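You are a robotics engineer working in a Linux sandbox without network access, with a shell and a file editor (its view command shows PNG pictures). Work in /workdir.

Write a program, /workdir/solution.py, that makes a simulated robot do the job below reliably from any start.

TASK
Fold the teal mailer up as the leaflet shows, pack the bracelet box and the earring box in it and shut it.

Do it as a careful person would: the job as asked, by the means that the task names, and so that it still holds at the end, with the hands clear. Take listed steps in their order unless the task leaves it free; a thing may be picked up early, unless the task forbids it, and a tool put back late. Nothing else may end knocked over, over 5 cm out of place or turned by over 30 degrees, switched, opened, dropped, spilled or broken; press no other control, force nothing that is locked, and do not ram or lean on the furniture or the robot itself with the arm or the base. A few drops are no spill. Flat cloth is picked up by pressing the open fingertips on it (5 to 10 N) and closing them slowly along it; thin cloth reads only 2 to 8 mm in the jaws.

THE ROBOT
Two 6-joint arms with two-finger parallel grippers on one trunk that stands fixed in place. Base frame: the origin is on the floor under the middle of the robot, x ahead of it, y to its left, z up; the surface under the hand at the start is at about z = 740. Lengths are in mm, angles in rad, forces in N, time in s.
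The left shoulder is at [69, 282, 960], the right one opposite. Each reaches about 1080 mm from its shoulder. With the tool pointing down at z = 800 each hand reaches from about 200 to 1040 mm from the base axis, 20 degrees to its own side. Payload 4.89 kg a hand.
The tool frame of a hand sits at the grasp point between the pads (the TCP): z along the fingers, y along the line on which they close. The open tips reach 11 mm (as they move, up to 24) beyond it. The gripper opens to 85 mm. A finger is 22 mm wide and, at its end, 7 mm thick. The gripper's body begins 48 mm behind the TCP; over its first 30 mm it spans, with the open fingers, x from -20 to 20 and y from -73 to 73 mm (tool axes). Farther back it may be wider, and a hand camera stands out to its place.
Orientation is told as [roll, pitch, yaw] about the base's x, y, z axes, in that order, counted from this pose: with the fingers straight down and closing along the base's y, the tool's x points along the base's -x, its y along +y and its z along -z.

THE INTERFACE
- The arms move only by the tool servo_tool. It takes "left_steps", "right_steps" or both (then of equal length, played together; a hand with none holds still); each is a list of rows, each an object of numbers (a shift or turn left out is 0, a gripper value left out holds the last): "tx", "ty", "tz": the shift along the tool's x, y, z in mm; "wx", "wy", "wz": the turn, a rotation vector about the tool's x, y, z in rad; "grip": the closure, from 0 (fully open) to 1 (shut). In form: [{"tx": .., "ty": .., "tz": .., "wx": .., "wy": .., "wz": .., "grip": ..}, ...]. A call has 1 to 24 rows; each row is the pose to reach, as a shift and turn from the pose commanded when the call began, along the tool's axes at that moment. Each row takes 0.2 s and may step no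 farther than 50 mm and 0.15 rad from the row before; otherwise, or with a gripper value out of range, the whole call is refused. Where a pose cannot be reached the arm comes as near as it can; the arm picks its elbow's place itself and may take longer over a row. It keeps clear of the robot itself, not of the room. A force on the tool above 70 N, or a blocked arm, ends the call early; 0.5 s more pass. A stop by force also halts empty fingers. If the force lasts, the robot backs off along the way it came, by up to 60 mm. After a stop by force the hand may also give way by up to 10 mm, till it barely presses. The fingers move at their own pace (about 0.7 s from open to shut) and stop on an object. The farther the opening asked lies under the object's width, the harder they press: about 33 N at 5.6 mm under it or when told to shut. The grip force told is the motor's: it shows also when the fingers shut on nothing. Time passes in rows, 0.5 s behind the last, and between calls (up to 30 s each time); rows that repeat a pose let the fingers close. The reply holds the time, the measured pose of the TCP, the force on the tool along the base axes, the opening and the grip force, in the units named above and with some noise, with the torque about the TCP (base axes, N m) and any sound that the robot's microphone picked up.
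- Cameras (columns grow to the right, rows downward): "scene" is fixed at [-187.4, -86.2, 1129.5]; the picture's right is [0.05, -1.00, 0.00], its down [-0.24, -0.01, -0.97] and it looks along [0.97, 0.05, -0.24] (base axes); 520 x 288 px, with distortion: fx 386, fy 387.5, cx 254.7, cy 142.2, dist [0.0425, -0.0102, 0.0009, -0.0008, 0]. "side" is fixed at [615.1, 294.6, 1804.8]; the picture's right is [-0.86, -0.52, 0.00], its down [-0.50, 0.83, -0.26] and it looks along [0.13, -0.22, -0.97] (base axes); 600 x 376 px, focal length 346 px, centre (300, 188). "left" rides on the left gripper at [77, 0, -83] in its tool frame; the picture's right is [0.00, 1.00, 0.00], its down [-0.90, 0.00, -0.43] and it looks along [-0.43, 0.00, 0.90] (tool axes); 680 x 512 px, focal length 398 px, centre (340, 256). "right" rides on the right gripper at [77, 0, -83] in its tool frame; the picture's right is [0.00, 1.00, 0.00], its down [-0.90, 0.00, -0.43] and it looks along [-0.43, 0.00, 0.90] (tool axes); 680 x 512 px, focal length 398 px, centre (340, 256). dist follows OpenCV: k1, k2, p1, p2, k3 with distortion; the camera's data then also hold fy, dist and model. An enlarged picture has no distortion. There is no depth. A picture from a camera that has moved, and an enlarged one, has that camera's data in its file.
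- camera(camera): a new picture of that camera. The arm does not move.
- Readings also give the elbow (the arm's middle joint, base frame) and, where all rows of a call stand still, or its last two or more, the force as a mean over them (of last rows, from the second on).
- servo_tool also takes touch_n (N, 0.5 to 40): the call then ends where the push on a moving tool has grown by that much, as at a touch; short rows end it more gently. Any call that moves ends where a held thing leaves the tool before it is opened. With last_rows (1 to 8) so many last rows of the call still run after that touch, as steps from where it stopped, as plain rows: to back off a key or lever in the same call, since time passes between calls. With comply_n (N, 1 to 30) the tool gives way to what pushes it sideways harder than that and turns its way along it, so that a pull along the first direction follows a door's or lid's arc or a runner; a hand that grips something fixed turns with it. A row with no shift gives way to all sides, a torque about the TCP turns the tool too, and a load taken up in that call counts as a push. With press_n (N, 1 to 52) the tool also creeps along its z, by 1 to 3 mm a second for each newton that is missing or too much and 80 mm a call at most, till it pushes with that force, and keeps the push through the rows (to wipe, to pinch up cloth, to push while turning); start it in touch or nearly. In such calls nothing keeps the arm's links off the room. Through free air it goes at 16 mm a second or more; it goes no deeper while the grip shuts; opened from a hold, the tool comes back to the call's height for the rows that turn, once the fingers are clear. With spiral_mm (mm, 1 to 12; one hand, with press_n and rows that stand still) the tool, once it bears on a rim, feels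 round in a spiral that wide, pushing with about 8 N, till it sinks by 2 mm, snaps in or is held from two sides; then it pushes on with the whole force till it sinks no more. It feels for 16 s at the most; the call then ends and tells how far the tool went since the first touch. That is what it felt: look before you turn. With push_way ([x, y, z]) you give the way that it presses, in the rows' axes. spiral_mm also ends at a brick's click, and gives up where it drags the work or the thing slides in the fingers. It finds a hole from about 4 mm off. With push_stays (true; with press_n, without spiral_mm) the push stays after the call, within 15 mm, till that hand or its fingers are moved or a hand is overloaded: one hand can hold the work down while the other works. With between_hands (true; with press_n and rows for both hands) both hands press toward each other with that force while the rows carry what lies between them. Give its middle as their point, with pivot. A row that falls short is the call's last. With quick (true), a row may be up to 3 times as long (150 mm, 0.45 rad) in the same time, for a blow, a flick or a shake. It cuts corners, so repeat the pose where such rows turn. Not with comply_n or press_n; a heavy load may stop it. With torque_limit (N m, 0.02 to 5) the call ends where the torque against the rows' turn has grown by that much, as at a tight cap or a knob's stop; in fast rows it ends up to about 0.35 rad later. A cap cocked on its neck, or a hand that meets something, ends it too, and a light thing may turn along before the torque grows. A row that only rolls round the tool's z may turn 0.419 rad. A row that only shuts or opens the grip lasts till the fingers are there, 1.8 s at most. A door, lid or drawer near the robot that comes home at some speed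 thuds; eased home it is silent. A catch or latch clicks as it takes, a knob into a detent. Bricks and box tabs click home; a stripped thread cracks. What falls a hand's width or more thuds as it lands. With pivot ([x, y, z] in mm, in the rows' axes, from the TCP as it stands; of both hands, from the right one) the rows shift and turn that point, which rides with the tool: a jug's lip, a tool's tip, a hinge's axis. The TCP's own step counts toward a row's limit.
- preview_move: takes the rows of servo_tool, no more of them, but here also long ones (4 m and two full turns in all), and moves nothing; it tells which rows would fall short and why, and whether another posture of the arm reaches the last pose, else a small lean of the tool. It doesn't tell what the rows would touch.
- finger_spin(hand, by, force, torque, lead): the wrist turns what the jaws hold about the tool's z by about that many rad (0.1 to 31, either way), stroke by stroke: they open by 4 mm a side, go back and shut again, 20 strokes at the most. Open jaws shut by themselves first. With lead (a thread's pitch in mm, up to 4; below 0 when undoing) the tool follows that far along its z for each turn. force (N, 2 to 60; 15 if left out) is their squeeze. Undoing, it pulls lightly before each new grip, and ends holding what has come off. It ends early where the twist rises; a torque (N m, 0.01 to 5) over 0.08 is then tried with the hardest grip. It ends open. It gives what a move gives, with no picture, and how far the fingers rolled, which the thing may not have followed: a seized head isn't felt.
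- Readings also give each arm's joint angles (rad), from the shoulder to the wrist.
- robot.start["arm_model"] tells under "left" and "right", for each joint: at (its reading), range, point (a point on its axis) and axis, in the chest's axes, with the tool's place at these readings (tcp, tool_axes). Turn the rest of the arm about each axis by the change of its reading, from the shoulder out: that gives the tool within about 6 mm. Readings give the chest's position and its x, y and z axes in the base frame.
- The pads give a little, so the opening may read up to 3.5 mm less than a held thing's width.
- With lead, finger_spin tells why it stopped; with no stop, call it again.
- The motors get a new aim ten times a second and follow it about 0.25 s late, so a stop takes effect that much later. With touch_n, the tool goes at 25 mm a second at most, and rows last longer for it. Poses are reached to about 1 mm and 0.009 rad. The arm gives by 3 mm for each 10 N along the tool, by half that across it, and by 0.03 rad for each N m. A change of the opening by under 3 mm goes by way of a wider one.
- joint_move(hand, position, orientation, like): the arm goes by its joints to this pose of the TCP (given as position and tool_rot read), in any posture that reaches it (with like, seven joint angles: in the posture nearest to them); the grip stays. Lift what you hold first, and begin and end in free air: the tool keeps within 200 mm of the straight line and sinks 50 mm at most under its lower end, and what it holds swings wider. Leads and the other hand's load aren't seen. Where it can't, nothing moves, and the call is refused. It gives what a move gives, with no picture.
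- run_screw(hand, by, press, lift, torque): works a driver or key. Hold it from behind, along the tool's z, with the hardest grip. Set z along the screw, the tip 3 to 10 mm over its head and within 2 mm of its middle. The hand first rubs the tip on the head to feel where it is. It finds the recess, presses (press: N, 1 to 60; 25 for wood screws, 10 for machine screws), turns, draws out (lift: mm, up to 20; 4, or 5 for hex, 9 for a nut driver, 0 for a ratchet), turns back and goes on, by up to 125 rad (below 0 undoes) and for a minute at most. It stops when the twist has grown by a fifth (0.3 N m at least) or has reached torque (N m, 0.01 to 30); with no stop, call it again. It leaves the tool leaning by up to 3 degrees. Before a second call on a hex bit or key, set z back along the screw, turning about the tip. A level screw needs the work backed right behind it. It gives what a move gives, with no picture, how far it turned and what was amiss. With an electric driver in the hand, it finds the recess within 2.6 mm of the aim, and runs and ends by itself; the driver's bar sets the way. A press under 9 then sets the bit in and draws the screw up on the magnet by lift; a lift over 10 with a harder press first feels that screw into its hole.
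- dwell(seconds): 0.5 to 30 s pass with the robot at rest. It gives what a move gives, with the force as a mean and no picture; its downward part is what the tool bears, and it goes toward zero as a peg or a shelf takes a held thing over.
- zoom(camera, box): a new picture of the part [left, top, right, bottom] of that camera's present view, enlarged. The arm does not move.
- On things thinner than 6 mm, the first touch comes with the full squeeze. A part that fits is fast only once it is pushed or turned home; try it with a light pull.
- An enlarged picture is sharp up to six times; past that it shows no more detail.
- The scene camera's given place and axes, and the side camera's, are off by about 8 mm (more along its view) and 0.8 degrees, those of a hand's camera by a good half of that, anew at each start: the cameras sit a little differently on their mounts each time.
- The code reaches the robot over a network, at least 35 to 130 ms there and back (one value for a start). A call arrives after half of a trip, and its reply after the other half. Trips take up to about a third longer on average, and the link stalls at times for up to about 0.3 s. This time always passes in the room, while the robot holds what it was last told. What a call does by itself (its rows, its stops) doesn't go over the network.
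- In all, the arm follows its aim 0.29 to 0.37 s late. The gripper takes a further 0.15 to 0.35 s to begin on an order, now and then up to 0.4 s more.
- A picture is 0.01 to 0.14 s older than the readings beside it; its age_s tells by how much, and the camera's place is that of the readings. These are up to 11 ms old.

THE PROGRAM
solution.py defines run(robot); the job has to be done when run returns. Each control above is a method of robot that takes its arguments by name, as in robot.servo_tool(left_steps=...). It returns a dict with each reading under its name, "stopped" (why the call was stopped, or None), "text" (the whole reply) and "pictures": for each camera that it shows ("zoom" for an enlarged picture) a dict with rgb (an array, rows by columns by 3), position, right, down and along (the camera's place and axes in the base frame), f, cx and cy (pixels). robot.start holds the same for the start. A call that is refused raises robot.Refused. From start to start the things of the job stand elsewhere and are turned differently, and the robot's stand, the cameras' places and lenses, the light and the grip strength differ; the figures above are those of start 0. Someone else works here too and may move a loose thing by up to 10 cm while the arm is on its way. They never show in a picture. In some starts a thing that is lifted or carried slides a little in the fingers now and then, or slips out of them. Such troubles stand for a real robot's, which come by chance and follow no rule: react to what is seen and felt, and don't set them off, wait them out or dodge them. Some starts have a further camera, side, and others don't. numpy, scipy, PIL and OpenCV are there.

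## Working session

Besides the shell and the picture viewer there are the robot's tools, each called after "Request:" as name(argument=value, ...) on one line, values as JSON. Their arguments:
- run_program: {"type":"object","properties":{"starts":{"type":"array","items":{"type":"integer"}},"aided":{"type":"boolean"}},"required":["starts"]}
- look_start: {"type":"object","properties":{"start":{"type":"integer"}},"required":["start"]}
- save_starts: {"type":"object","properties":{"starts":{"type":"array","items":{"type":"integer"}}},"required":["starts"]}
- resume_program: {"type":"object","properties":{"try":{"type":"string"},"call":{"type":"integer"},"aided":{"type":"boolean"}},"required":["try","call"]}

Start 0 reads:
time: 0.0
left_position: [624.8, 321.0, 1012.9]
left_tool_rot: [0.0, 0.0, 0.0]
left_ft_force: [0.2, 0.7, -0.4]
left_torque: [0.01, 0.01, -0.02]
left_grip_width: 85.0
left_gripper_force: 0.1
left_joint angles: [-0.063, 0.201, 0.0, 1.686, 1.887, 1.571, -0.063]
left_elbow: [147.1, 418.3, 1378.2]
right_position: [530.3, -181.5, 1054.6]
right_tool_rot: [0.0, 0.0, 0.0]
right_ft_force: [0.5, -0.6, -0.3]
right_torque: [-0.02, 0.0, 0.01]
right_grip_width: 85.3
right_gripper_force: 0.1
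right_joint angles: [0.213, 0.066, 0.0, 1.73, 1.796, 1.571, 0.213]
right_elbow: [84.6, -406.1, 1386.1]
chest position: [0.2, 0.0, 959.9]
chest axes: [[1.0, -0.0002, 0.0], [0.0002, 1.0, 0.0], [0.0, 0.0, 1.0]]
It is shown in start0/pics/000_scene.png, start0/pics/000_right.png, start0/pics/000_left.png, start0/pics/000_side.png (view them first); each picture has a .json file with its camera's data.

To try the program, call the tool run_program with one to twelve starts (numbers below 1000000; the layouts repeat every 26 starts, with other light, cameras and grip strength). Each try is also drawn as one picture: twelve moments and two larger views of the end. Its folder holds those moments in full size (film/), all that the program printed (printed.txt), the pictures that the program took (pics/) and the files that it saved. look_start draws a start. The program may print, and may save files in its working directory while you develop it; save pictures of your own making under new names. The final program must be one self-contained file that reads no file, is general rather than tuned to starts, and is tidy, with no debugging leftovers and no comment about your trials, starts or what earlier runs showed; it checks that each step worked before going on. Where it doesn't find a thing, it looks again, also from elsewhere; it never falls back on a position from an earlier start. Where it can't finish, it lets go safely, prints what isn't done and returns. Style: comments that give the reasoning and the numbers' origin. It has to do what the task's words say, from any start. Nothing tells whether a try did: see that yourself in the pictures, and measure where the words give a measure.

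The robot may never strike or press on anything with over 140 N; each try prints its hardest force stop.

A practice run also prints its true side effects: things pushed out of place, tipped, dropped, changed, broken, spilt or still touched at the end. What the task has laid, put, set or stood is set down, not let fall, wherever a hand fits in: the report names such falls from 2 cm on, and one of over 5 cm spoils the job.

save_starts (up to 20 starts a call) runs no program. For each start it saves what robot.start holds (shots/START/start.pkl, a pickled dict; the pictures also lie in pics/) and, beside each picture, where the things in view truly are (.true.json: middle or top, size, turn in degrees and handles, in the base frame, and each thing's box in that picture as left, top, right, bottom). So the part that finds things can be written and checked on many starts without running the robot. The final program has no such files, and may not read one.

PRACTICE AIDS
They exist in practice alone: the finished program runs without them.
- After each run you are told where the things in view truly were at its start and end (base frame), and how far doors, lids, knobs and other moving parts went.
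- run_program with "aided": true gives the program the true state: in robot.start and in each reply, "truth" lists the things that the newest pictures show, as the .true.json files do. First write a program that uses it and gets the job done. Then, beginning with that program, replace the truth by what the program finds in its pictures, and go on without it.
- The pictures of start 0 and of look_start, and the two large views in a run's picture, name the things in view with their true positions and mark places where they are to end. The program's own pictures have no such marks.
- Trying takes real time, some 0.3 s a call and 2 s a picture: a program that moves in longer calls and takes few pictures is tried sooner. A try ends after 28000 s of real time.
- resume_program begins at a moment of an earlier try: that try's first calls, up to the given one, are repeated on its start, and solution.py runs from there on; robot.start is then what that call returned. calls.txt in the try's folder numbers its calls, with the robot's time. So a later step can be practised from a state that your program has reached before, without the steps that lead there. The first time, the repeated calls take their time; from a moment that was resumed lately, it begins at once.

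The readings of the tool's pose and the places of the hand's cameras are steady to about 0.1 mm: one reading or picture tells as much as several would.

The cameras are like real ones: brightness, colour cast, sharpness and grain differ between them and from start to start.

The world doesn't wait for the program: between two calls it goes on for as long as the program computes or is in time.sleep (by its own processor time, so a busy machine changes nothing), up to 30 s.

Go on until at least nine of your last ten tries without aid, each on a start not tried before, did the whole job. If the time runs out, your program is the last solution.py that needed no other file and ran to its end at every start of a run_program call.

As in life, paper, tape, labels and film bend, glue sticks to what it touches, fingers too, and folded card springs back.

```bash
cd /workdir && ls -laR . | head -60 && cat start0/pics/*.json; nproc; free -g
```

```text
.:
total 16
drwxr-xr-x  4 agent agent 4096 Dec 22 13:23 .
drwxr-xr-x 22 root  root  4096 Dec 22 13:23 ..
drwxr-xr-x  2 agent agent 4096 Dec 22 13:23 pics
drwxr-xr-x  3 agent agent 4096 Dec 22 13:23 start0

./pics:
total 8
drwxr-xr-x 2 agent agent 4096 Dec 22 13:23 .
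drwxr-xr-x 4 agent agent 4096 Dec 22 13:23 ..

./start0:
total 12
drwxr-xr-x 3 agent agent 4096 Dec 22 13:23 .
drwxr-xr-x 4 agent agent 4096 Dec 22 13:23 ..
drwxr-xr-x 2 agent agent 4096 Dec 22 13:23 pics

./start0/pics:
total 1468
drwxr-xr-x 2 agent agent   4096 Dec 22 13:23 .
drwxr-xr-x 3 agent agent   4096 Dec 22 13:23 ..
-rw-r--r-- 1 agent agent    191 Jan  1  1970 000_left.json
-rw-r--r-- 1 agent agent 443839 Jan  1  1970 000_left.png
-rw-r--r-- 1 agent agent    190 Jan  1  1970 000_right.json
-rw-r--r-- 1 agent agent 467892 Jan  1  1970 000_right.png
-rw-r--r-- 1 agent agent    274 Jan  1  1970 000_scene.json
-rw-r--r-- 1 agent agent 212106 Jan  1  1970 000_scene.png
-rw-r--r-- 1 agent agent    197 Jan  1  1970 000_side.json
-rw-r--r-- 1 agent agent 344819 Jan  1  1970 000_side.png
{"position": [547.0, 321.1, 1095.5], "right": [-0.0, 1.0, 0.0006], "down": [0.9021, -0.0003, 0.4314], "along": [0.4314, 0.0005, -0.9021], "f": 398.2, "cx": 340.0, "cy": 256.0, "age_s": 0.032}{"position": [454.0, -181.2, 1137.1], "right": [0.0, 1.0, 0.0011], "down": [0.9021, -0.0005, 0.4315], "along": [0.4315, 0.001, -0.9021], "f": 398.2, "cx": 340.0, "cy": 256.0, "age_s": 0.038}{"position": [-187.4, -86.2, 1129.5], "right": [0.0522, -0.9986, 0.0], "down": [-0.2427, -0.0127, -0.97], "along": [0.9687, 0.0506, -0.2431], "f": 386.0, "cx": 254.7, "cy": 142.2, "fy": 387.5, "dist": [0.0425, -0.0102, 0.0009, -0.0008, 0], "model": "radial", "age_s": 0.072}{"position": [615.1, 294.6, 1804.8], "right": [-0.8553, -0.5181, 0.0], "down": [-0.5003, 0.8258, -0.2601], "along": [0.1348, -0.2225, -0.9656], "f": 345.8, "cx": 300.0, "cy": 188.0, "age_s": 0.059}2
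               total        used        free      shared  buff/cache   available
Mem:               3           0           3           0           0           3
Swap:              0           0           0
```

View /workdir/start0/pics/000_scene.png

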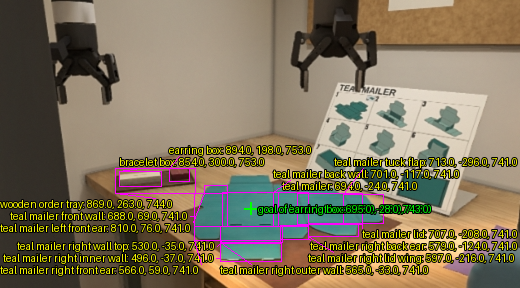

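View /workdir/start0/pics/000_right.png

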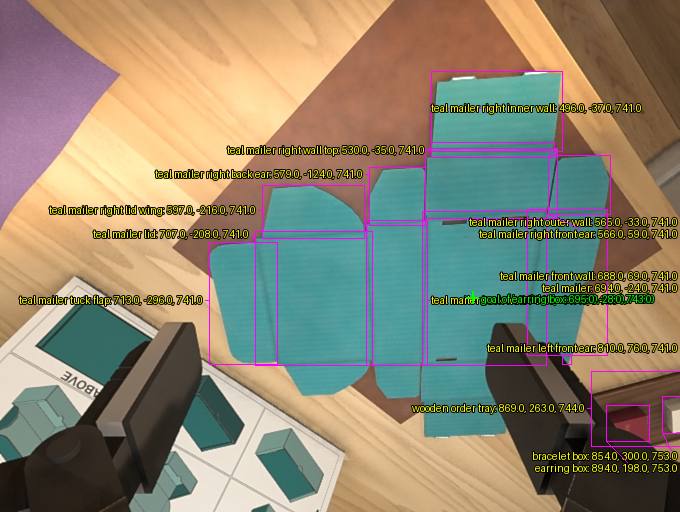

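View /workdir/start0/pics/000_left.png

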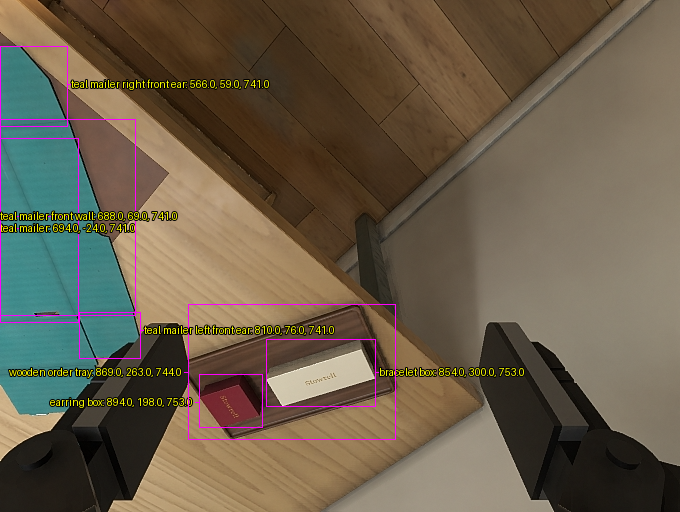

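View /workdir/start0/pics/000_side.png

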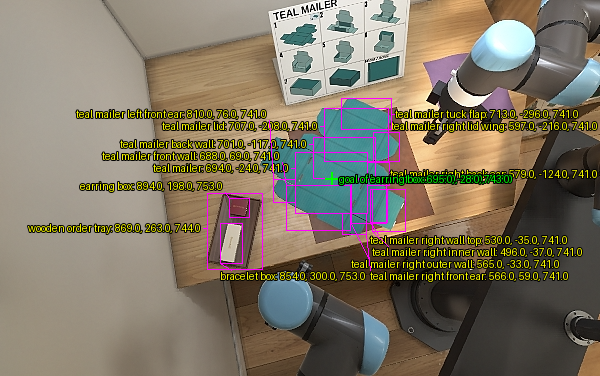

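Request:
save_starts(starts=[0,1,2,3,4,5,6,7,8,9,10,11,12])

```text
shots/0: start.pkl, pics/000_scene.true.json, pics/000_right.true.json, pics/000_left.true.json, pics/000_side.true.json
shots/1: start.pkl, pics/000_scene.true.json, pics/000_right.true.json, pics/000_left.true.json, pics/000_side.true.json
shots/2: start.pkl, pics/000_scene.true.json, pics/000_right.true.json, pics/000_left.true.json, pics/000_side.true.json
shots/3: start.pkl, pics/000_scene.true.json, pics/000_right.true.json, pics/000_left.true.json, pics/000_side.true.json
shots/4: start.pkl, pics/000_scene.true.json, pics/000_right.true.json, pics/000_left.true.json, pics/000_side.true.json
shots/5: start.pkl, pics/000_scene.true.json, pics/000_right.true.json, pics/000_left.true.json, pics/000_side.true.json
shots/6: start.pkl, pics/000_scene.true.json, pics/000_right.true.json, pics/000_left.true.json, pics/000_side.true.json
shots/7: start.pkl, pics/000_scene.true.json, pics/000_right.true.json, pics/000_left.true.json, pics/000_side.true.json
shots/8: start.pkl, pics/000_scene.true.json, pics/000_right.true.json, pics/000_left.true.json, pics/000_side.true.json
shots/9: start.pkl, pics/000_scene.true.json, pics/000_right.true.json, pics/000_left.true.json, pics/000_side.true.json
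shots/10: start.pkl, pics/000_scene.true.json, pics/000_right.true.json, pics/000_left.true.json, pics/000_side.true.json
shots/11: start.pkl, pics/000_scene.true.json, pics/000_right.true.json, pics/000_left.true.json, pics/000_side.true.json
shots/12: start.pkl, pics/000_scene.true.json, pics/000_right.true.json, pics/000_left.true.json, pics/000_side.true.json
```

```bash
cd /workdir && ls -R shots/0; cat shots/0/pics/000_side.true.json; echo; python3 -c "
import pickle
d=pickle.load(open('shots/0/start.pkl','rb'))
for k,v in d.items():
    if k!='pictures': print(k,':',v)
for k,v in d['pictures'].items(): print(k,{a:(b if a!='rgb' else b.shape) for a,b in v.items()})
"; python3 -c "import cv2,scipy,numpy;print(cv2.__version__,scipy.__version__,numpy.__version__)"; pip list 2>/dev/null
```

```text
shots/0:
pics
start.pkl

shots/0/pics:
000_left.json
000_left.png
000_left.true.json
000_right.json
000_right.png
000_right.true.json
000_scene.json
000_scene.png
000_scene.true.json
000_side.json
000_side.png
000_side.true.json
{"time_s": 0.0, "things": [{"name": "teal mailer", "centre": [694.0, -24.0, 741.0], "size": [196.0, 123.0, 3.0], "yaw": -176.0, "tilt": 0, "foot_top_z": [740.0, 743.0], "box": [295, 152, 367, 213]}, {"name": "bracelet box", "centre": [854.0, 300.0, 753.0], "size": [110.0, 42.0, 19.0], "yaw": 111.0, "tilt": 0, "foot_top_z": [744.0, 763.0], "box": [220, 223, 242, 263]}, {"name": "teal mailer inside", "top": [695.0, -28.0, 743.0], "size": [152.0, 96.0], "yaw": -176.0}, {"name": "earring box", "centre": [894.0, 198.0, 753.0], "size": [50.0, 50.0, 19.0], "yaw": 21.0, "tilt": 0, "foot_top_z": [744.0, 763.0], "box": [229, 198, 249, 217]}, {"name": "teal mailer right back ear", "centre": [579.0, -124.0, 741.0], "handles": [[556.0, -121.0, 741.0]], "moves":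 "turns", "axis": [-0.07, 1.0, 0.0], "pivot": [606.0, -124.0, 741.0], "now": 0.0, "shut_open": [90.0, 0.0], "box": [367, 162, 389, 185]}, {"name": "teal mailer right lid wing", "centre": [597.0, -216.0, 741.0], "handles": [[575.0, -231.0, 741.0]], "moves": "turns", "axis": [-0.07, 1.0, 0.0], "pivot": [620.0, -212.0, 741.0], "now": 0.0, "shut_open": [90.0, 0.0], "box": [373, 132, 399, 161]}, {"name": "teal mailer right wall top", "centre": [530.0, -35.0, 741.0], "moves": "turns", "axis": [-0.07, 1.0, 0.0], "pivot": [534.0, -35.0, 741.0], "now": 0.0, "shut_open": [90.0, 0.0], "box": [370, 189, 387, 222]}, {"name": "teal mailer right inner wall", "centre": [496.0, -37.0, 741.0], "handles": [[473.0, -39.0, 741.0]], "moves": "turns", "axis": [-0.07, 1.0, 0.0], "pivot": [527.0, -35.0, 741.0], "now": 0.0, "shut_open": [90.0, 0.0], "box": [372, 189, 405, 231]}, {"name": "teal mailer right outer wall", "centre": [565.0, -33.0, 741.0], "moves": "turns", "axis": [-0.07, 1.0, 0.0], "pivot": [596.0, -31.0, 741.0], "now": 0.0, "shut_open": [90.0, 0.0], "box": [351, 179, 386, 223]}, {"name": "teal mailer lid", "centre": [707.0, -208.0, 741.0], "moves": "turns", "axis": [-1.0, -0.07, 0.0], "pivot": [703.0, -148.0, 741.0], "now": 0.0, "shut_open": [90.0, 0.0], "box": [324, 108, 388, 161]}, {"name": "teal mailer back wall", "centre": [701.0, -117.0, 741.0], "moves": "turns", "axis": [-1.0, -0.07, 0.0], "pivot": [699.0, -85.0, 741.0], "now": -0.0, "shut_open": [90.0, 0.0], "box": [313, 137, 375, 178]}, {"name": "wooden order tray", "centre": [869.0, 263.0, 744.0], "size": [125.0, 215.0, 8.0], "yaw": 21.0, "tilt": 0, "foot_top_z": [740.0, 748.0], "box": [207, 193, 262, 269]}, {"name": "teal mailer front wall", "centre": [688.0, 69.0, 741.0], "moves": "turns", "axis": [1.0, 0.07, 0.0], "pivot":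 [690.0, 37.0, 741.0], "now": 0.0, "shut_open": [90.0, 0.0], "box": [286, 185, 350, 230]}, {"name": "teal mailer tuck flap", "centre": [713.0, -296.0, 741.0], "handles": [[714.0, -316.0, 741.0]], "moves": "turns", "axis": [-1.0, -0.07, 0.0], "pivot": [711.0, -268.0, 741.0], "now": -0.0, "shut_open": [90.0, 0.0], "box": [341, 98, 391, 129]}, {"name": "teal mailer right front ear", "centre": [566.0, 59.0, 741.0], "handles": [[544.0, 54.0, 741.0]], "moves": "turns", "axis": [-0.07, 1.0, 0.0], "pivot": [593.0, 63.0, 741.0], "now": -0.0, "shut_open": [90.0, 0.0], "box": [342, 213, 366, 234]}, {"name": "teal mailer left front ear", "centre": [810.0, 76.0, 741.0], "handles": [[833.0, 73.0, 741.0]], "moves": "turns", "axis": [0.07, -1.0, 0.0], "pivot": [783.0, 76.0, 741.0], "now": -0.0, "shut_open": [90.0, 0.0], "box": [273, 179, 295, 202]}]}
stopped : None
text : time: 0.0
left_position: [624.8, 321.0, 1012.9]
left_tool_rot: [0.0, 0.0, 0.0]
left_ft_force: [0.2, 0.7, -0.4]
left_torque: [0.01, 0.01, -0.02]
left_grip_width: 85.0
left_gripper_force: 0.1
left_joint angles: [-0.063, 0.201, 0.0, 1.686, 1.887, 1.571, -0.063]
left_elbow: [147.1, 418.3, 1378.2]
right_position: [530.3, -181.5, 1054.6]
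right_tool_rot: [0.0, 0.0, 0.0]
right_ft_force: [0.5, -0.6, -0.3]
right_torque: [-0.02, 0.0, 0.01]
right_grip_width: 85.3
right_gripper_force: 0.1
right_joint angles: [0.213, 0.066, 0.0, 1.73, 1.796, 1.571, 0.213]
right_elbow: [84.6, -406.1, 1386.1]
chest position: [0.2, 0.0, 959.9]
chest axes: [[1.0, -0.0002, 0.0], [0.0002, 1.0, 0.0], [0.0, 0.0, 1.0]]
time : 0.0
left_position : [624.8, 321.0, 1012.9]
left_tool_rot : [0.0, 0.0, 0.0]
left_ft_force : [0.2, 0.7, -0.4]
left_torque : [0.01, 0.01, -0.02]
left_grip_width : 85.0
left_gripper_force : 0.1
left_joint angles : [-0.063, 0.201, 0.0, 1.686, 1.887, 1.571, -0.063]
left_elbow : [147.1, 418.3, 1378.2]
right_position : [530.3, -181.5, 1054.6]
right_tool_rot : [0.0, 0.0, 0.0]
right_ft_force : [0.5, -0.6, -0.3]
right_torque : [-0.02, 0.0, 0.01]
right_grip_width : 85.3
right_gripper_force : 0.1
right_joint angles : [0.213, 0.066, 0.0, 1.73, 1.796, 1.571, 0.213]
right_elbow : [84.6, -406.1, 1386.1]
chest position : [0.2, 0.0, 959.9]
chest axes : [[1.0, -0.0002, 0.0], [0.0002, 1.0, 0.0], [0.0, 0.0, 1.0]]
arm_model : {'left': {'at': [-0.06266, 0.20106, 0.0, 1.68546, 1.88653, 1.5708, -0.06283], 'range': [[-2.96706, 2.96706], [-1.65806, 1.95477], [0.0, 0.0], [0.03491, 2.86234], [-1.15192, 4.76475], [-2.96706, 2.96706], [-3.05433, 3.05433]], 'point': [[60.0, 420.0, 0.0], [68.6, 282.3, 0.0], [68.6, 282.3, 0.0], [145.1, 418.3, 416.4], [517.0, 441.6, 294.7], [525.0, 314.9, 294.7], [624.8, 321.1, 194.7]], 'axis': [[0.0, 0.0, -1.0], [-0.0626, 0.998, 0.0], [0.0, 0.0, 0.0], [-0.0626, 0.998, 0.0], [0.0626, -0.998, 0.0], [0.998, 0.0626, -0.0001], [0.0001, 0.0, 1.0]], 'slides': [False, False, False, False, False, False, False], 'tcp': [624.8, 321.1, 52.6], 'tool_axes': [[-1.0, 0.0002, 0.0001], [0.0002, 1.0, 0.0], [-0.0001, 0.0, -1.0]]}, 'right':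 {'at': [0.21276, 0.06632, 0.0, 1.72927, 1.79559, 1.57062, 0.21293], 'range': [[-2.96706, 2.96706], [-1.65806, 1.95477], [0.0, 0.0], [0.03491, 2.86234], [-1.15192, 4.76475], [-2.96706, 2.96706], [-3.05433, 3.05433]], 'point': [[60.0, -420.0, 0.0], [30.9, -285.1, 0.0], [30.9, -285.1, 0.0], [86.0, -407.2, 424.1], [459.5, -326.5, 336.7], [432.7, -202.4, 336.7], [530.5, -181.2, 236.7]], 'axis': [[0.0, 0.0, 1.0], [-0.2112, 0.9774, 0.0], [0.0, 0.0, 0.0], [-0.2112, 0.9774, 0.0], [0.2112, -0.9774, 0.0], [-0.9774, -0.2112, -0.0001], [0.0001, 0.0001, -1.0]], 'slides': [False, False, False, False, False, False, False], 'tcp': [530.5, -181.2, 94.7], 'tool_axes': [[-1.0, 0.0002, -0.0001], [0.0002, 1.0, 0.0001], [0.0001, 0.0001, -1.0]]}}
scene {'position': array([-187.4,  -86.2, 1129.5]), 'right': array([ 0.0522, -0.9986,  0.    ]), 'down': array([-0.2427, -0.0127, -0.97  ]), 'along': array([ 0.9687,  0.0506, -0.2431]), 'f': 386.0, 'cx': 254.7, 'cy': 142.2, 'fy': 387.5, 'dist': array([ 0.0425, -0.0102,  0.0009, -0.0008,  0.    ]), 'model': 'radial', 'age_s': 0.072, 'rgb': (288, 520, 3)}
right {'position': array([ 454. , -181.2, 1137.1]), 'right': array([0.    , 1.    , 0.0011]), 'down': array([ 9.021e-01, -5.000e-04,  4.315e-01]), 'along': array([ 0.4315,  0.001 , -0.9021]), 'f': 398.2, 'cx': 340.0, 'cy': 256.0, 'age_s': 0.038, 'rgb': (512, 680, 3)}
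left {'position': array([ 547. ,  321.1, 1095.5]), 'right': array([-0.e+00,  1.e+00,  6.e-04]), 'down': array([ 9.021e-01, -3.000e-04,  4.314e-01]), 'along': array([ 4.314e-01,  5.000e-04, -9.021e-01]), 'f': 398.2, 'cx': 340.0, 'cy': 256.0, 'age_s': 0.032, 'rgb': (512, 680, 3)}
side {'position': array([ 615.1,  294.6, 1804.8]), 'right': array([-0.8553, -0.5181,  0.    ]), 'down': array([-0.5003,  0.8258, -0.2601]), 'along': array([ 0.1348, -0.2225, -0.9656]), 'f': 345.8, 'cx': 300.0, 'cy': 188.0, 'age_s': 0.059, 'rgb': (376, 600, 3)}
4.12.0 1.16.1 2.3.5
```

Request:
save_starts(starts=[13,14,15,16,17,18,19,20,21,22,23,24,25])

```text
shots/13: start.pkl, pics/000_scene.true.json, pics/000_right.true.json, pics/000_left.true.json, pics/000_side.true.json
shots/14: start.pkl, pics/000_scene.true.json, pics/000_right.true.json, pics/000_left.true.json, pics/000_side.true.json
shots/15: start.pkl, pics/000_scene.true.json, pics/000_right.true.json, pics/000_left.true.json, pics/000_side.true.json
shots/16: start.pkl, pics/000_scene.true.json, pics/000_right.true.json, pics/000_left.true.json, pics/000_side.true.json
shots/17: start.pkl, pics/000_scene.true.json, pics/000_right.true.json, pics/000_left.true.json, pics/000_side.true.json
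shots/18: start.pkl, pics/000_scene.true.json, pics/000_right.true.json, pics/000_left.true.json, pics/000_side.true.json
shots/19: start.pkl, pics/000_scene.true.json, pics/000_right.true.json, pics/000_left.true.json, pics/000_side.true.json
shots/20: start.pkl, pics/000_scene.true.json, pics/000_right.true.json, pics/000_left.true.json, pics/000_side.true.json
shots/21: start.pkl, pics/000_scene.true.json, pics/000_right.true.json, pics/000_left.true.json, pics/000_side.true.json
shots/22: start.pkl, pics/000_scene.true.json, pics/000_right.true.json, pics/000_left.true.json, pics/000_side.true.json
shots/23: start.pkl, pics/000_scene.true.json, pics/000_right.true.json, pics/000_left.true.json, pics/000_side.true.json
shots/24: start.pkl, pics/000_scene.true.json, pics/000_right.true.json, pics/000_left.true.json, pics/000_side.true.json
shots/25: start.pkl, pics/000_scene.true.json, pics/000_right.true.json, pics/000_left.true.json, pics/000_side.true.json
```

```bash
cd /workdir && mkdir -p dev && cat > dev/summ.py <<'E'
import json,glob,pickle,numpy as np
from PIL import Image, ImageDraw
for s in range(26):
    T={}
    for f in glob.glob(f'shots/{s}/pics/*.true.json'):
        for t in json.load(open(f))['things']: T[t['name']]=t
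    d=pickle.load(open(f'shots/{s}/start.pkl','rb'))
    print(s,list(d['pictures']),d['left_position'],d['right_position'],d['chest position'])
    for n,t in T.items():
        if 'size' in t: print('    ',n,t.get('centre',t.get('top')),t['size'],t['yaw'])
for cam in ['side','scene']:
  for k in range(3):
    ims=[Image.fromarray(pickle.load(open(f'shots/{s}/start.pkl','rb'))['pictures'][cam]['rgb']) for s in range(9*k,min(26,9*k+9))]
    w,h=ims[0].size
    M=Image.new('RGB',(3*w,3*h))
    for i,im in enumerate(ims):
        ImageDraw.Draw(im).text((5,5),str(9*k+i),fill=(255,0,0))
        M.paste(im,(i%3*w,i//3*h))
    M.save(f'dev/m_{cam}{k}.png')
E
python3 dev/summ.py
```

```text
0 ['scene', 'right', 'left', 'side'] [624.8, 321.0, 1012.9] [530.3, -181.5, 1054.6] [0.2, 0.0, 959.9]
     teal mailer [694.0, -24.0, 741.0] [196.0, 123.0, 3.0] -176.0
     bracelet box [854.0, 300.0, 753.0] [110.0, 42.0, 19.0] 111.0
     teal mailer inside [695.0, -28.0, 743.0] [152.0, 96.0] -176.0
     earring box [894.0, 198.0, 753.0] [50.0, 50.0, 19.0] 21.0
     wooden order tray [869.0, 263.0, 744.0] [125.0, 215.0, 8.0] 21.0
1 ['scene', 'right', 'left', 'side'] [589.2, 207.3, 980.5] [652.7, -297.5, 1022.0] [-0.1, -0.1, 960.1]
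     teal mailer [660.0, -69.0, 741.0] [196.0, 123.0, 3.0] -102.0
     bracelet box [1012.0, 97.0, 753.0] [110.0, 42.0, 19.0] -54.0
     teal mailer inside [664.0, -70.0, 743.0] [152.0, 96.0] -102.0
     earring box [947.0, 186.0, 753.0] [50.0, 50.0, 19.0] -144.0
2 ['scene', 'right', 'left', 'side'] [310.6, 782.7, 982.2] [560.2, 23.4, 1024.3] [0.1, 0.0, 959.7]
     teal mailer [526.0, 384.0, 741.0] [196.0, 123.0, 3.0] -137.0
     bracelet box [536.0, 639.0, 753.0] [110.0, 42.0, 19.0] -4.0
     teal mailer inside [529.0, 381.0, 743.0] [152.0, 96.0] -137.0
     earring box [426.0, 647.0, 753.0] [50.0, 50.0, 19.0] -94.0
     wooden order tray [496.0, 642.0, 744.0] [125.0, 215.0, 8.0] -94.0
3 ['scene', 'right', 'left', 'side'] [296.8, 770.8, 1015.5] [467.1, 82.6, 1032.6] [-0.0, -0.1, 959.9]
     teal mailer [489.0, 274.0, 741.0] [196.0, 123.0, 3.0] -107.0
     bracelet box [528.0, 715.0, 753.0] [110.0, 42.0, 19.0] 108.0
     teal mailer inside [493.0, 273.0, 743.0] [152.0, 96.0] -107.0
     earring box [562.0, 611.0, 753.0] [50.0, 50.0, 19.0] 18.0
     wooden order tray [540.0, 677.0, 744.0] [125.0, 215.0, 8.0] 18.0
4 ['scene', 'right', 'left', 'side'] [285.4, 763.1, 984.2] [560.4, 17.4, 1030.9] [-0.1, -0.1, 960.0]
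     teal mailer [519.0, 273.0, 741.0] [196.0, 123.0, 3.0] -73.0
     bracelet box [545.0, 709.0, 753.0] [110.0, 42.0, 19.0] 131.0
     teal mailer inside [523.0, 274.0, 743.0] [152.0, 96.0] -73.0
     earring box [617.0, 626.0, 753.0] [50.0, 50.0, 19.0] 41.0
     wooden order tray [571.0, 679.0, 744.0] [125.0, 215.0, 8.0] 41.0
5 ['scene', 'right', 'left', 'side'] [583.8, 176.3, 1050.5] [629.2, -380.6, 1041.2] [0.0, 0.1, 960.1]
     teal mailer [691.0, -143.0, 741.0] [196.0, 123.0, 3.0] 146.0
     bracelet box [975.0, -9.0, 753.0] [110.0, 42.0, 19.0] 52.0
     teal mailer inside [689.0, -146.0, 743.0] [152.0, 96.0] 146.0
     earring box [907.0, -95.0, 753.0] [50.0, 50.0, 19.0] -38.0
     mailer leaflet [885.0, -517.0, 873.0] [420.0, 193.0, 265.0] -140.0
6 ['scene', 'right', 'left', 'side'] [428.7, 566.6, 1101.8] [605.7, -423.2, 982.0] [0.2, -0.0, 959.9]
     teal mailer [726.0, -257.0, 741.0] [196.0, 123.0, 3.0] -21.0
     bracelet box [985.0, 63.0, 753.0] [110.0, 42.0, 19.0] -72.0
     teal mailer inside [728.0, -254.0, 743.0] [152.0, 96.0] -21.0
     earring box [951.0, 168.0, 753.0] [50.0, 50.0, 19.0] -162.0
     mailer leaflet [938.0, -570.0, 873.0] [420.0, 193.0, 265.0] -119.0
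7 ['scene', 'right', 'left', 'side'] [538.1, 156.0, 1068.2] [647.6, -283.9, 975.3] [-0.0, -0.0, 960.2]
     teal mailer [803.0, -133.0, 741.0] [196.0, 123.0, 3.0] 157.0
     bracelet box [1052.0, 87.0, 753.0] [110.0, 42.0, 19.0] 2.0
     teal mailer inside [802.0, -137.0, 743.0] [152.0, 96.0] 157.0
     earring box [942.0, 83.0, 753.0] [50.0, 50.0, 19.0] -88.0
8 ['scene', 'right', 'left', 'side'] [525.4, 281.6, 983.3] [525.8, -194.0, 1052.4] [-0.2, 0.0, 960.0]
     teal mailer [684.0, -49.0, 741.0] [196.0, 123.0, 3.0] -156.0
     bracelet box [906.0, 156.0, 753.0] [110.0, 42.0, 19.0] -111.0
     teal mailer inside [686.0, -53.0, 743.0] [152.0, 96.0] -156.0
     earring box [945.0, 259.0, 753.0] [50.0, 50.0, 19.0] 159.0
9 ['scene', 'right', 'left', 'side'] [403.1, 591.6, 1044.3] [647.8, -388.1, 1066.2] [-0.0, 0.0, 960.0]
     teal mailer [687.0, -166.0, 741.0] [196.0, 123.0, 3.0] 152.0
     bracelet box [925.0, 92.0, 753.0] [110.0, 42.0, 19.0] -158.0
     teal mailer inside [686.0, -169.0, 743.0] [152.0, 96.0] 152.0
     earring box [1027.0, 132.0, 753.0] [50.0, 50.0, 19.0] 112.0
     mailer leaflet [1009.0, -447.0, 873.0] [420.0, 193.0, 265.0] -129.0
10 ['scene', 'right', 'left', 'side'] [709.3, 267.4, 1008.0] [642.2, -228.2, 997.4] [-0.1, 0.1, 960.0]
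     teal mailer [781.0, -56.0, 741.0] [196.0, 123.0, 3.0] 144.0
     bracelet box [962.0, 163.0, 753.0] [110.0, 42.0, 19.0] -107.0
     teal mailer inside [779.0, -59.0, 743.0] [152.0, 96.0] 144.0
     earring box [994.0, 268.0, 753.0] [50.0, 50.0, 19.0] 163.0
11 ['scene', 'right', 'left', 'side'] [553.0, 92.8, 996.5] [552.5, -340.8, 1051.2] [-0.0, -0.1, 960.0]
     teal mailer [645.0, -206.0, 741.0] [196.0, 123.0, 3.0] -88.0
     bracelet box [1041.0, -106.0, 753.0] [110.0, 42.0, 19.0] -57.0
     teal mailer inside [649.0, -205.0, 743.0] [152.0, 96.0] -88.0
     earring box [981.0, -14.0, 753.0] [50.0, 50.0, 19.0] -147.0
12 ['scene', 'right', 'left', 'side'] [655.6, 338.7, 1061.9] [609.8, -187.2, 989.1] [0.2, -0.2, 960.1]
     teal mailer [756.0, -36.0, 741.0] [196.0, 123.0, 3.0] -125.0
     bracelet box [1001.0, 170.0, 753.0] [110.0, 42.0, 19.0] 117.0
     teal mailer inside [759.0, -38.0, 743.0] [152.0, 96.0] -125.0
     earring box [1051.0, 72.0, 753.0] [50.0, 50.0, 19.0] 27.0
13 ['scene', 'right', 'left', 'side'] [597.5, 180.5, 1076.7] [631.9, -351.1, 1030.4] [-0.0, -0.2, 959.9]
     teal mailer [647.0, -250.0, 741.0] [196.0, 123.0, 3.0] 134.0
     bracelet box [968.0, 28.0, 753.0] [110.0, 42.0, 19.0] 5.0
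     teal mailer inside [644.0, -253.0, 743.0] [152.0, 96.0] 134.0
     earring box [859.0, 18.0, 753.0] [50.0, 50.0, 19.0] -85.0
14 ['scene', 'right', 'left', 'side'] [608.2, 261.9, 991.2] [573.8, -328.2, 1037.1] [0.1, -0.2, 960.0]
     teal mailer [602.0, -134.0, 741.0] [196.0, 123.0, 3.0] 163.0
     bracelet box [928.0, 93.0, 753.0] [110.0, 42.0, 19.0] -81.0
     teal mailer inside [601.0, -138.0, 743.0] [152.0, 96.0] 163.0
     earring box [910.0, 201.0, 753.0] [50.0, 50.0, 19.0] -171.0
15 ['scene', 'right', 'left', 'side'] [475.6, 510.5, 976.1] [467.7, 79.9, 1046.1] [0.1, 0.1, 960.1]
     teal mailer [556.0, 184.0, 741.0] [196.0, 123.0, 3.0] -83.0
     bracelet box [528.0, 596.0, 753.0] [110.0, 42.0, 19.0] -146.0
     teal mailer inside [560.0, 185.0, 743.0] [152.0, 96.0] -83.0
     earring box [620.0, 657.0, 753.0] [50.0, 50.0, 19.0] 124.0
     wooden order tray [562.0, 618.0, 744.0] [125.0, 215.0, 8.0] 124.0
16 ['scene', 'right', 'left', 'side'] [611.0, 160.6, 1025.7] [577.0, -277.5, 1028.9] [-0.1, -0.0, 960.1]
     teal mailer [566.0, -188.0, 741.0] [196.0, 123.0, 3.0] -90.0
     bracelet box [769.0, 112.0, 753.0] [110.0, 42.0, 19.0] 125.0
     teal mailer inside [570.0, -188.0, 743.0] [152.0, 96.0] -90.0
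     earring box [832.0, 22.0, 753.0] [50.0, 50.0, 19.0] 35.0
     wooden order tray [792.0, 79.0, 744.0] [125.0, 215.0, 8.0] 35.0
17 ['scene', 'right', 'left', 'side'] [394.8, 599.3, 1080.0] [534.5, -286.5, 1053.4] [-0.1, 0.0, 960.1]
     teal mailer [561.0, -134.0, 741.0] [196.0, 123.0, 3.0] -36.0
     bracelet box [1015.0, 148.0, 753.0] [110.0, 42.0, 19.0] 49.0
     teal mailer inside [564.0, -130.0, 743.0] [152.0, 96.0] -36.0
     earring box [943.0, 65.0, 753.0] [50.0, 50.0, 19.0] -41.0
18 ['scene', 'right', 'left', 'side'] [528.3, 285.2, 995.7] [651.4, -253.8, 1008.4] [0.1, -0.1, 960.1]
     teal mailer [669.0, -78.0, 741.0] [196.0, 123.0, 3.0] 180.0
     bracelet box [984.0, 89.0, 753.0] [110.0, 42.0, 19.0] -67.0
     teal mailer inside [669.0, -82.0, 743.0] [152.0, 96.0] 180.0
     earring box [940.0, 190.0, 753.0] [50.0, 50.0, 19.0] -157.0
     mailer leaflet [872.0, -428.0, 873.0] [420.0, 193.0, 265.0] -141.0
19 ['scene', 'right', 'left', 'side'] [589.4, 121.5, 994.5] [539.4, -378.5, 992.8] [-0.1, -0.1, 959.8]
     teal mailer [627.0, -140.0, 741.0] [196.0, 123.0, 3.0] 166.0
     bracelet box [970.0, -154.0, 753.0] [110.0, 42.0, 19.0] -47.0
     teal mailer inside [626.0, -144.0, 743.0] [152.0, 96.0] 166.0
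     earring box [895.0, -74.0, 753.0] [50.0, 50.0, 19.0] -137.0
20 ['scene', 'right', 'left', 'side'] [608.7, 230.9, 973.7] [566.0, -225.5, 1075.0] [0.0, 0.0, 959.9]
     teal mailer [665.0, -118.0, 741.0] [196.0, 123.0, 3.0] -116.0
     bracelet box [1050.0, 53.0, 753.0] [110.0, 42.0, 19.0] -64.0
     teal mailer inside [669.0, -120.0, 743.0] [152.0, 96.0] -116.0
     earring box [1002.0, 152.0, 753.0] [50.0, 50.0, 19.0] -154.0
21 ['scene', 'right', 'left', 'side'] [668.7, 263.6, 1027.6] [656.8, -216.5, 1020.5] [0.1, -0.1, 960.0]
     teal mailer [658.0, -75.0, 741.0] [196.0, 123.0, 3.0] 133.0
     bracelet box [895.0, 271.0, 753.0] [110.0, 42.0, 19.0] 114.0
     teal mailer inside [655.0, -77.0, 743.0] [152.0, 96.0] 133.0
     earring box [939.0, 170.0, 753.0] [50.0, 50.0, 19.0] 24.0
22 ['scene', 'right', 'left', 'side'] [422.7, 489.3, 1032.1] [556.3, 70.4, 1048.8] [0.1, 0.1, 960.1]
     teal mailer [449.0, 276.0, 741.0] [196.0, 123.0, 3.0] -133.0
     bracelet box [484.0, 600.0, 753.0] [110.0, 42.0, 19.0] -125.0
     teal mailer inside [452.0, 274.0, 743.0] [152.0, 96.0] -133.0
     earring box [547.0, 690.0, 753.0] [50.0, 50.0, 19.0] 145.0
     wooden order tray [507.0, 633.0, 744.0] [125.0, 215.0, 8.0] 145.0
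23 ['scene', 'right', 'left', 'side'] [695.7, 272.0, 973.1] [679.8, -293.5, 996.0] [-0.0, -0.1, 960.1]
     teal mailer [716.0, -98.0, 741.0] [196.0, 123.0, 3.0] -113.0
     bracelet box [944.0, 116.0, 753.0] [110.0, 42.0, 19.0] 164.0
     teal mailer inside [720.0, -99.0, 743.0] [152.0, 96.0] -113.0
     earring box [1050.0, 85.0, 753.0] [50.0, 50.0, 19.0] 74.0
     mailer leaflet [917.0, -438.0, 873.0] [420.0, 193.0, 265.0] -145.0
24 ['scene', 'right', 'left', 'side'] [647.5, 152.4, 1026.6] [582.7, -384.5, 987.9] [-0.1, -0.2, 960.0]
     teal mailer [583.0, -244.0, 742.0] [196.0, 123.0, 3.0] 174.0
     bracelet box [874.0, -22.0, 753.0] [110.0, 42.0, 19.0] 158.0
     teal mailer inside [582.0, -248.0, 743.0] [152.0, 96.0] 174.0
     earring box [976.0, -63.0, 753.0] [50.0, 50.0, 19.0] 68.0
25 ['scene', 'right', 'left', 'side'] [375.9, 636.7, 1022.6] [602.7, -240.5, 1043.5] [0.0, 0.1, 960.0]
     teal mailer [739.0, -59.0, 741.0] [196.0, 123.0, 3.0] 116.0
     bracelet box [974.0, 284.0, 753.0] [110.0, 42.0, 19.0] 95.0
     teal mailer inside [735.0, -61.0, 743.0] [152.0, 96.0] 116.0
     earring box [983.0, 175.0, 753.0] [50.0, 50.0, 19.0] 5.0
     mailer leaflet [961.0, -354.0, 873.0] [420.0, 193.0, 265.0] -135.0
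```

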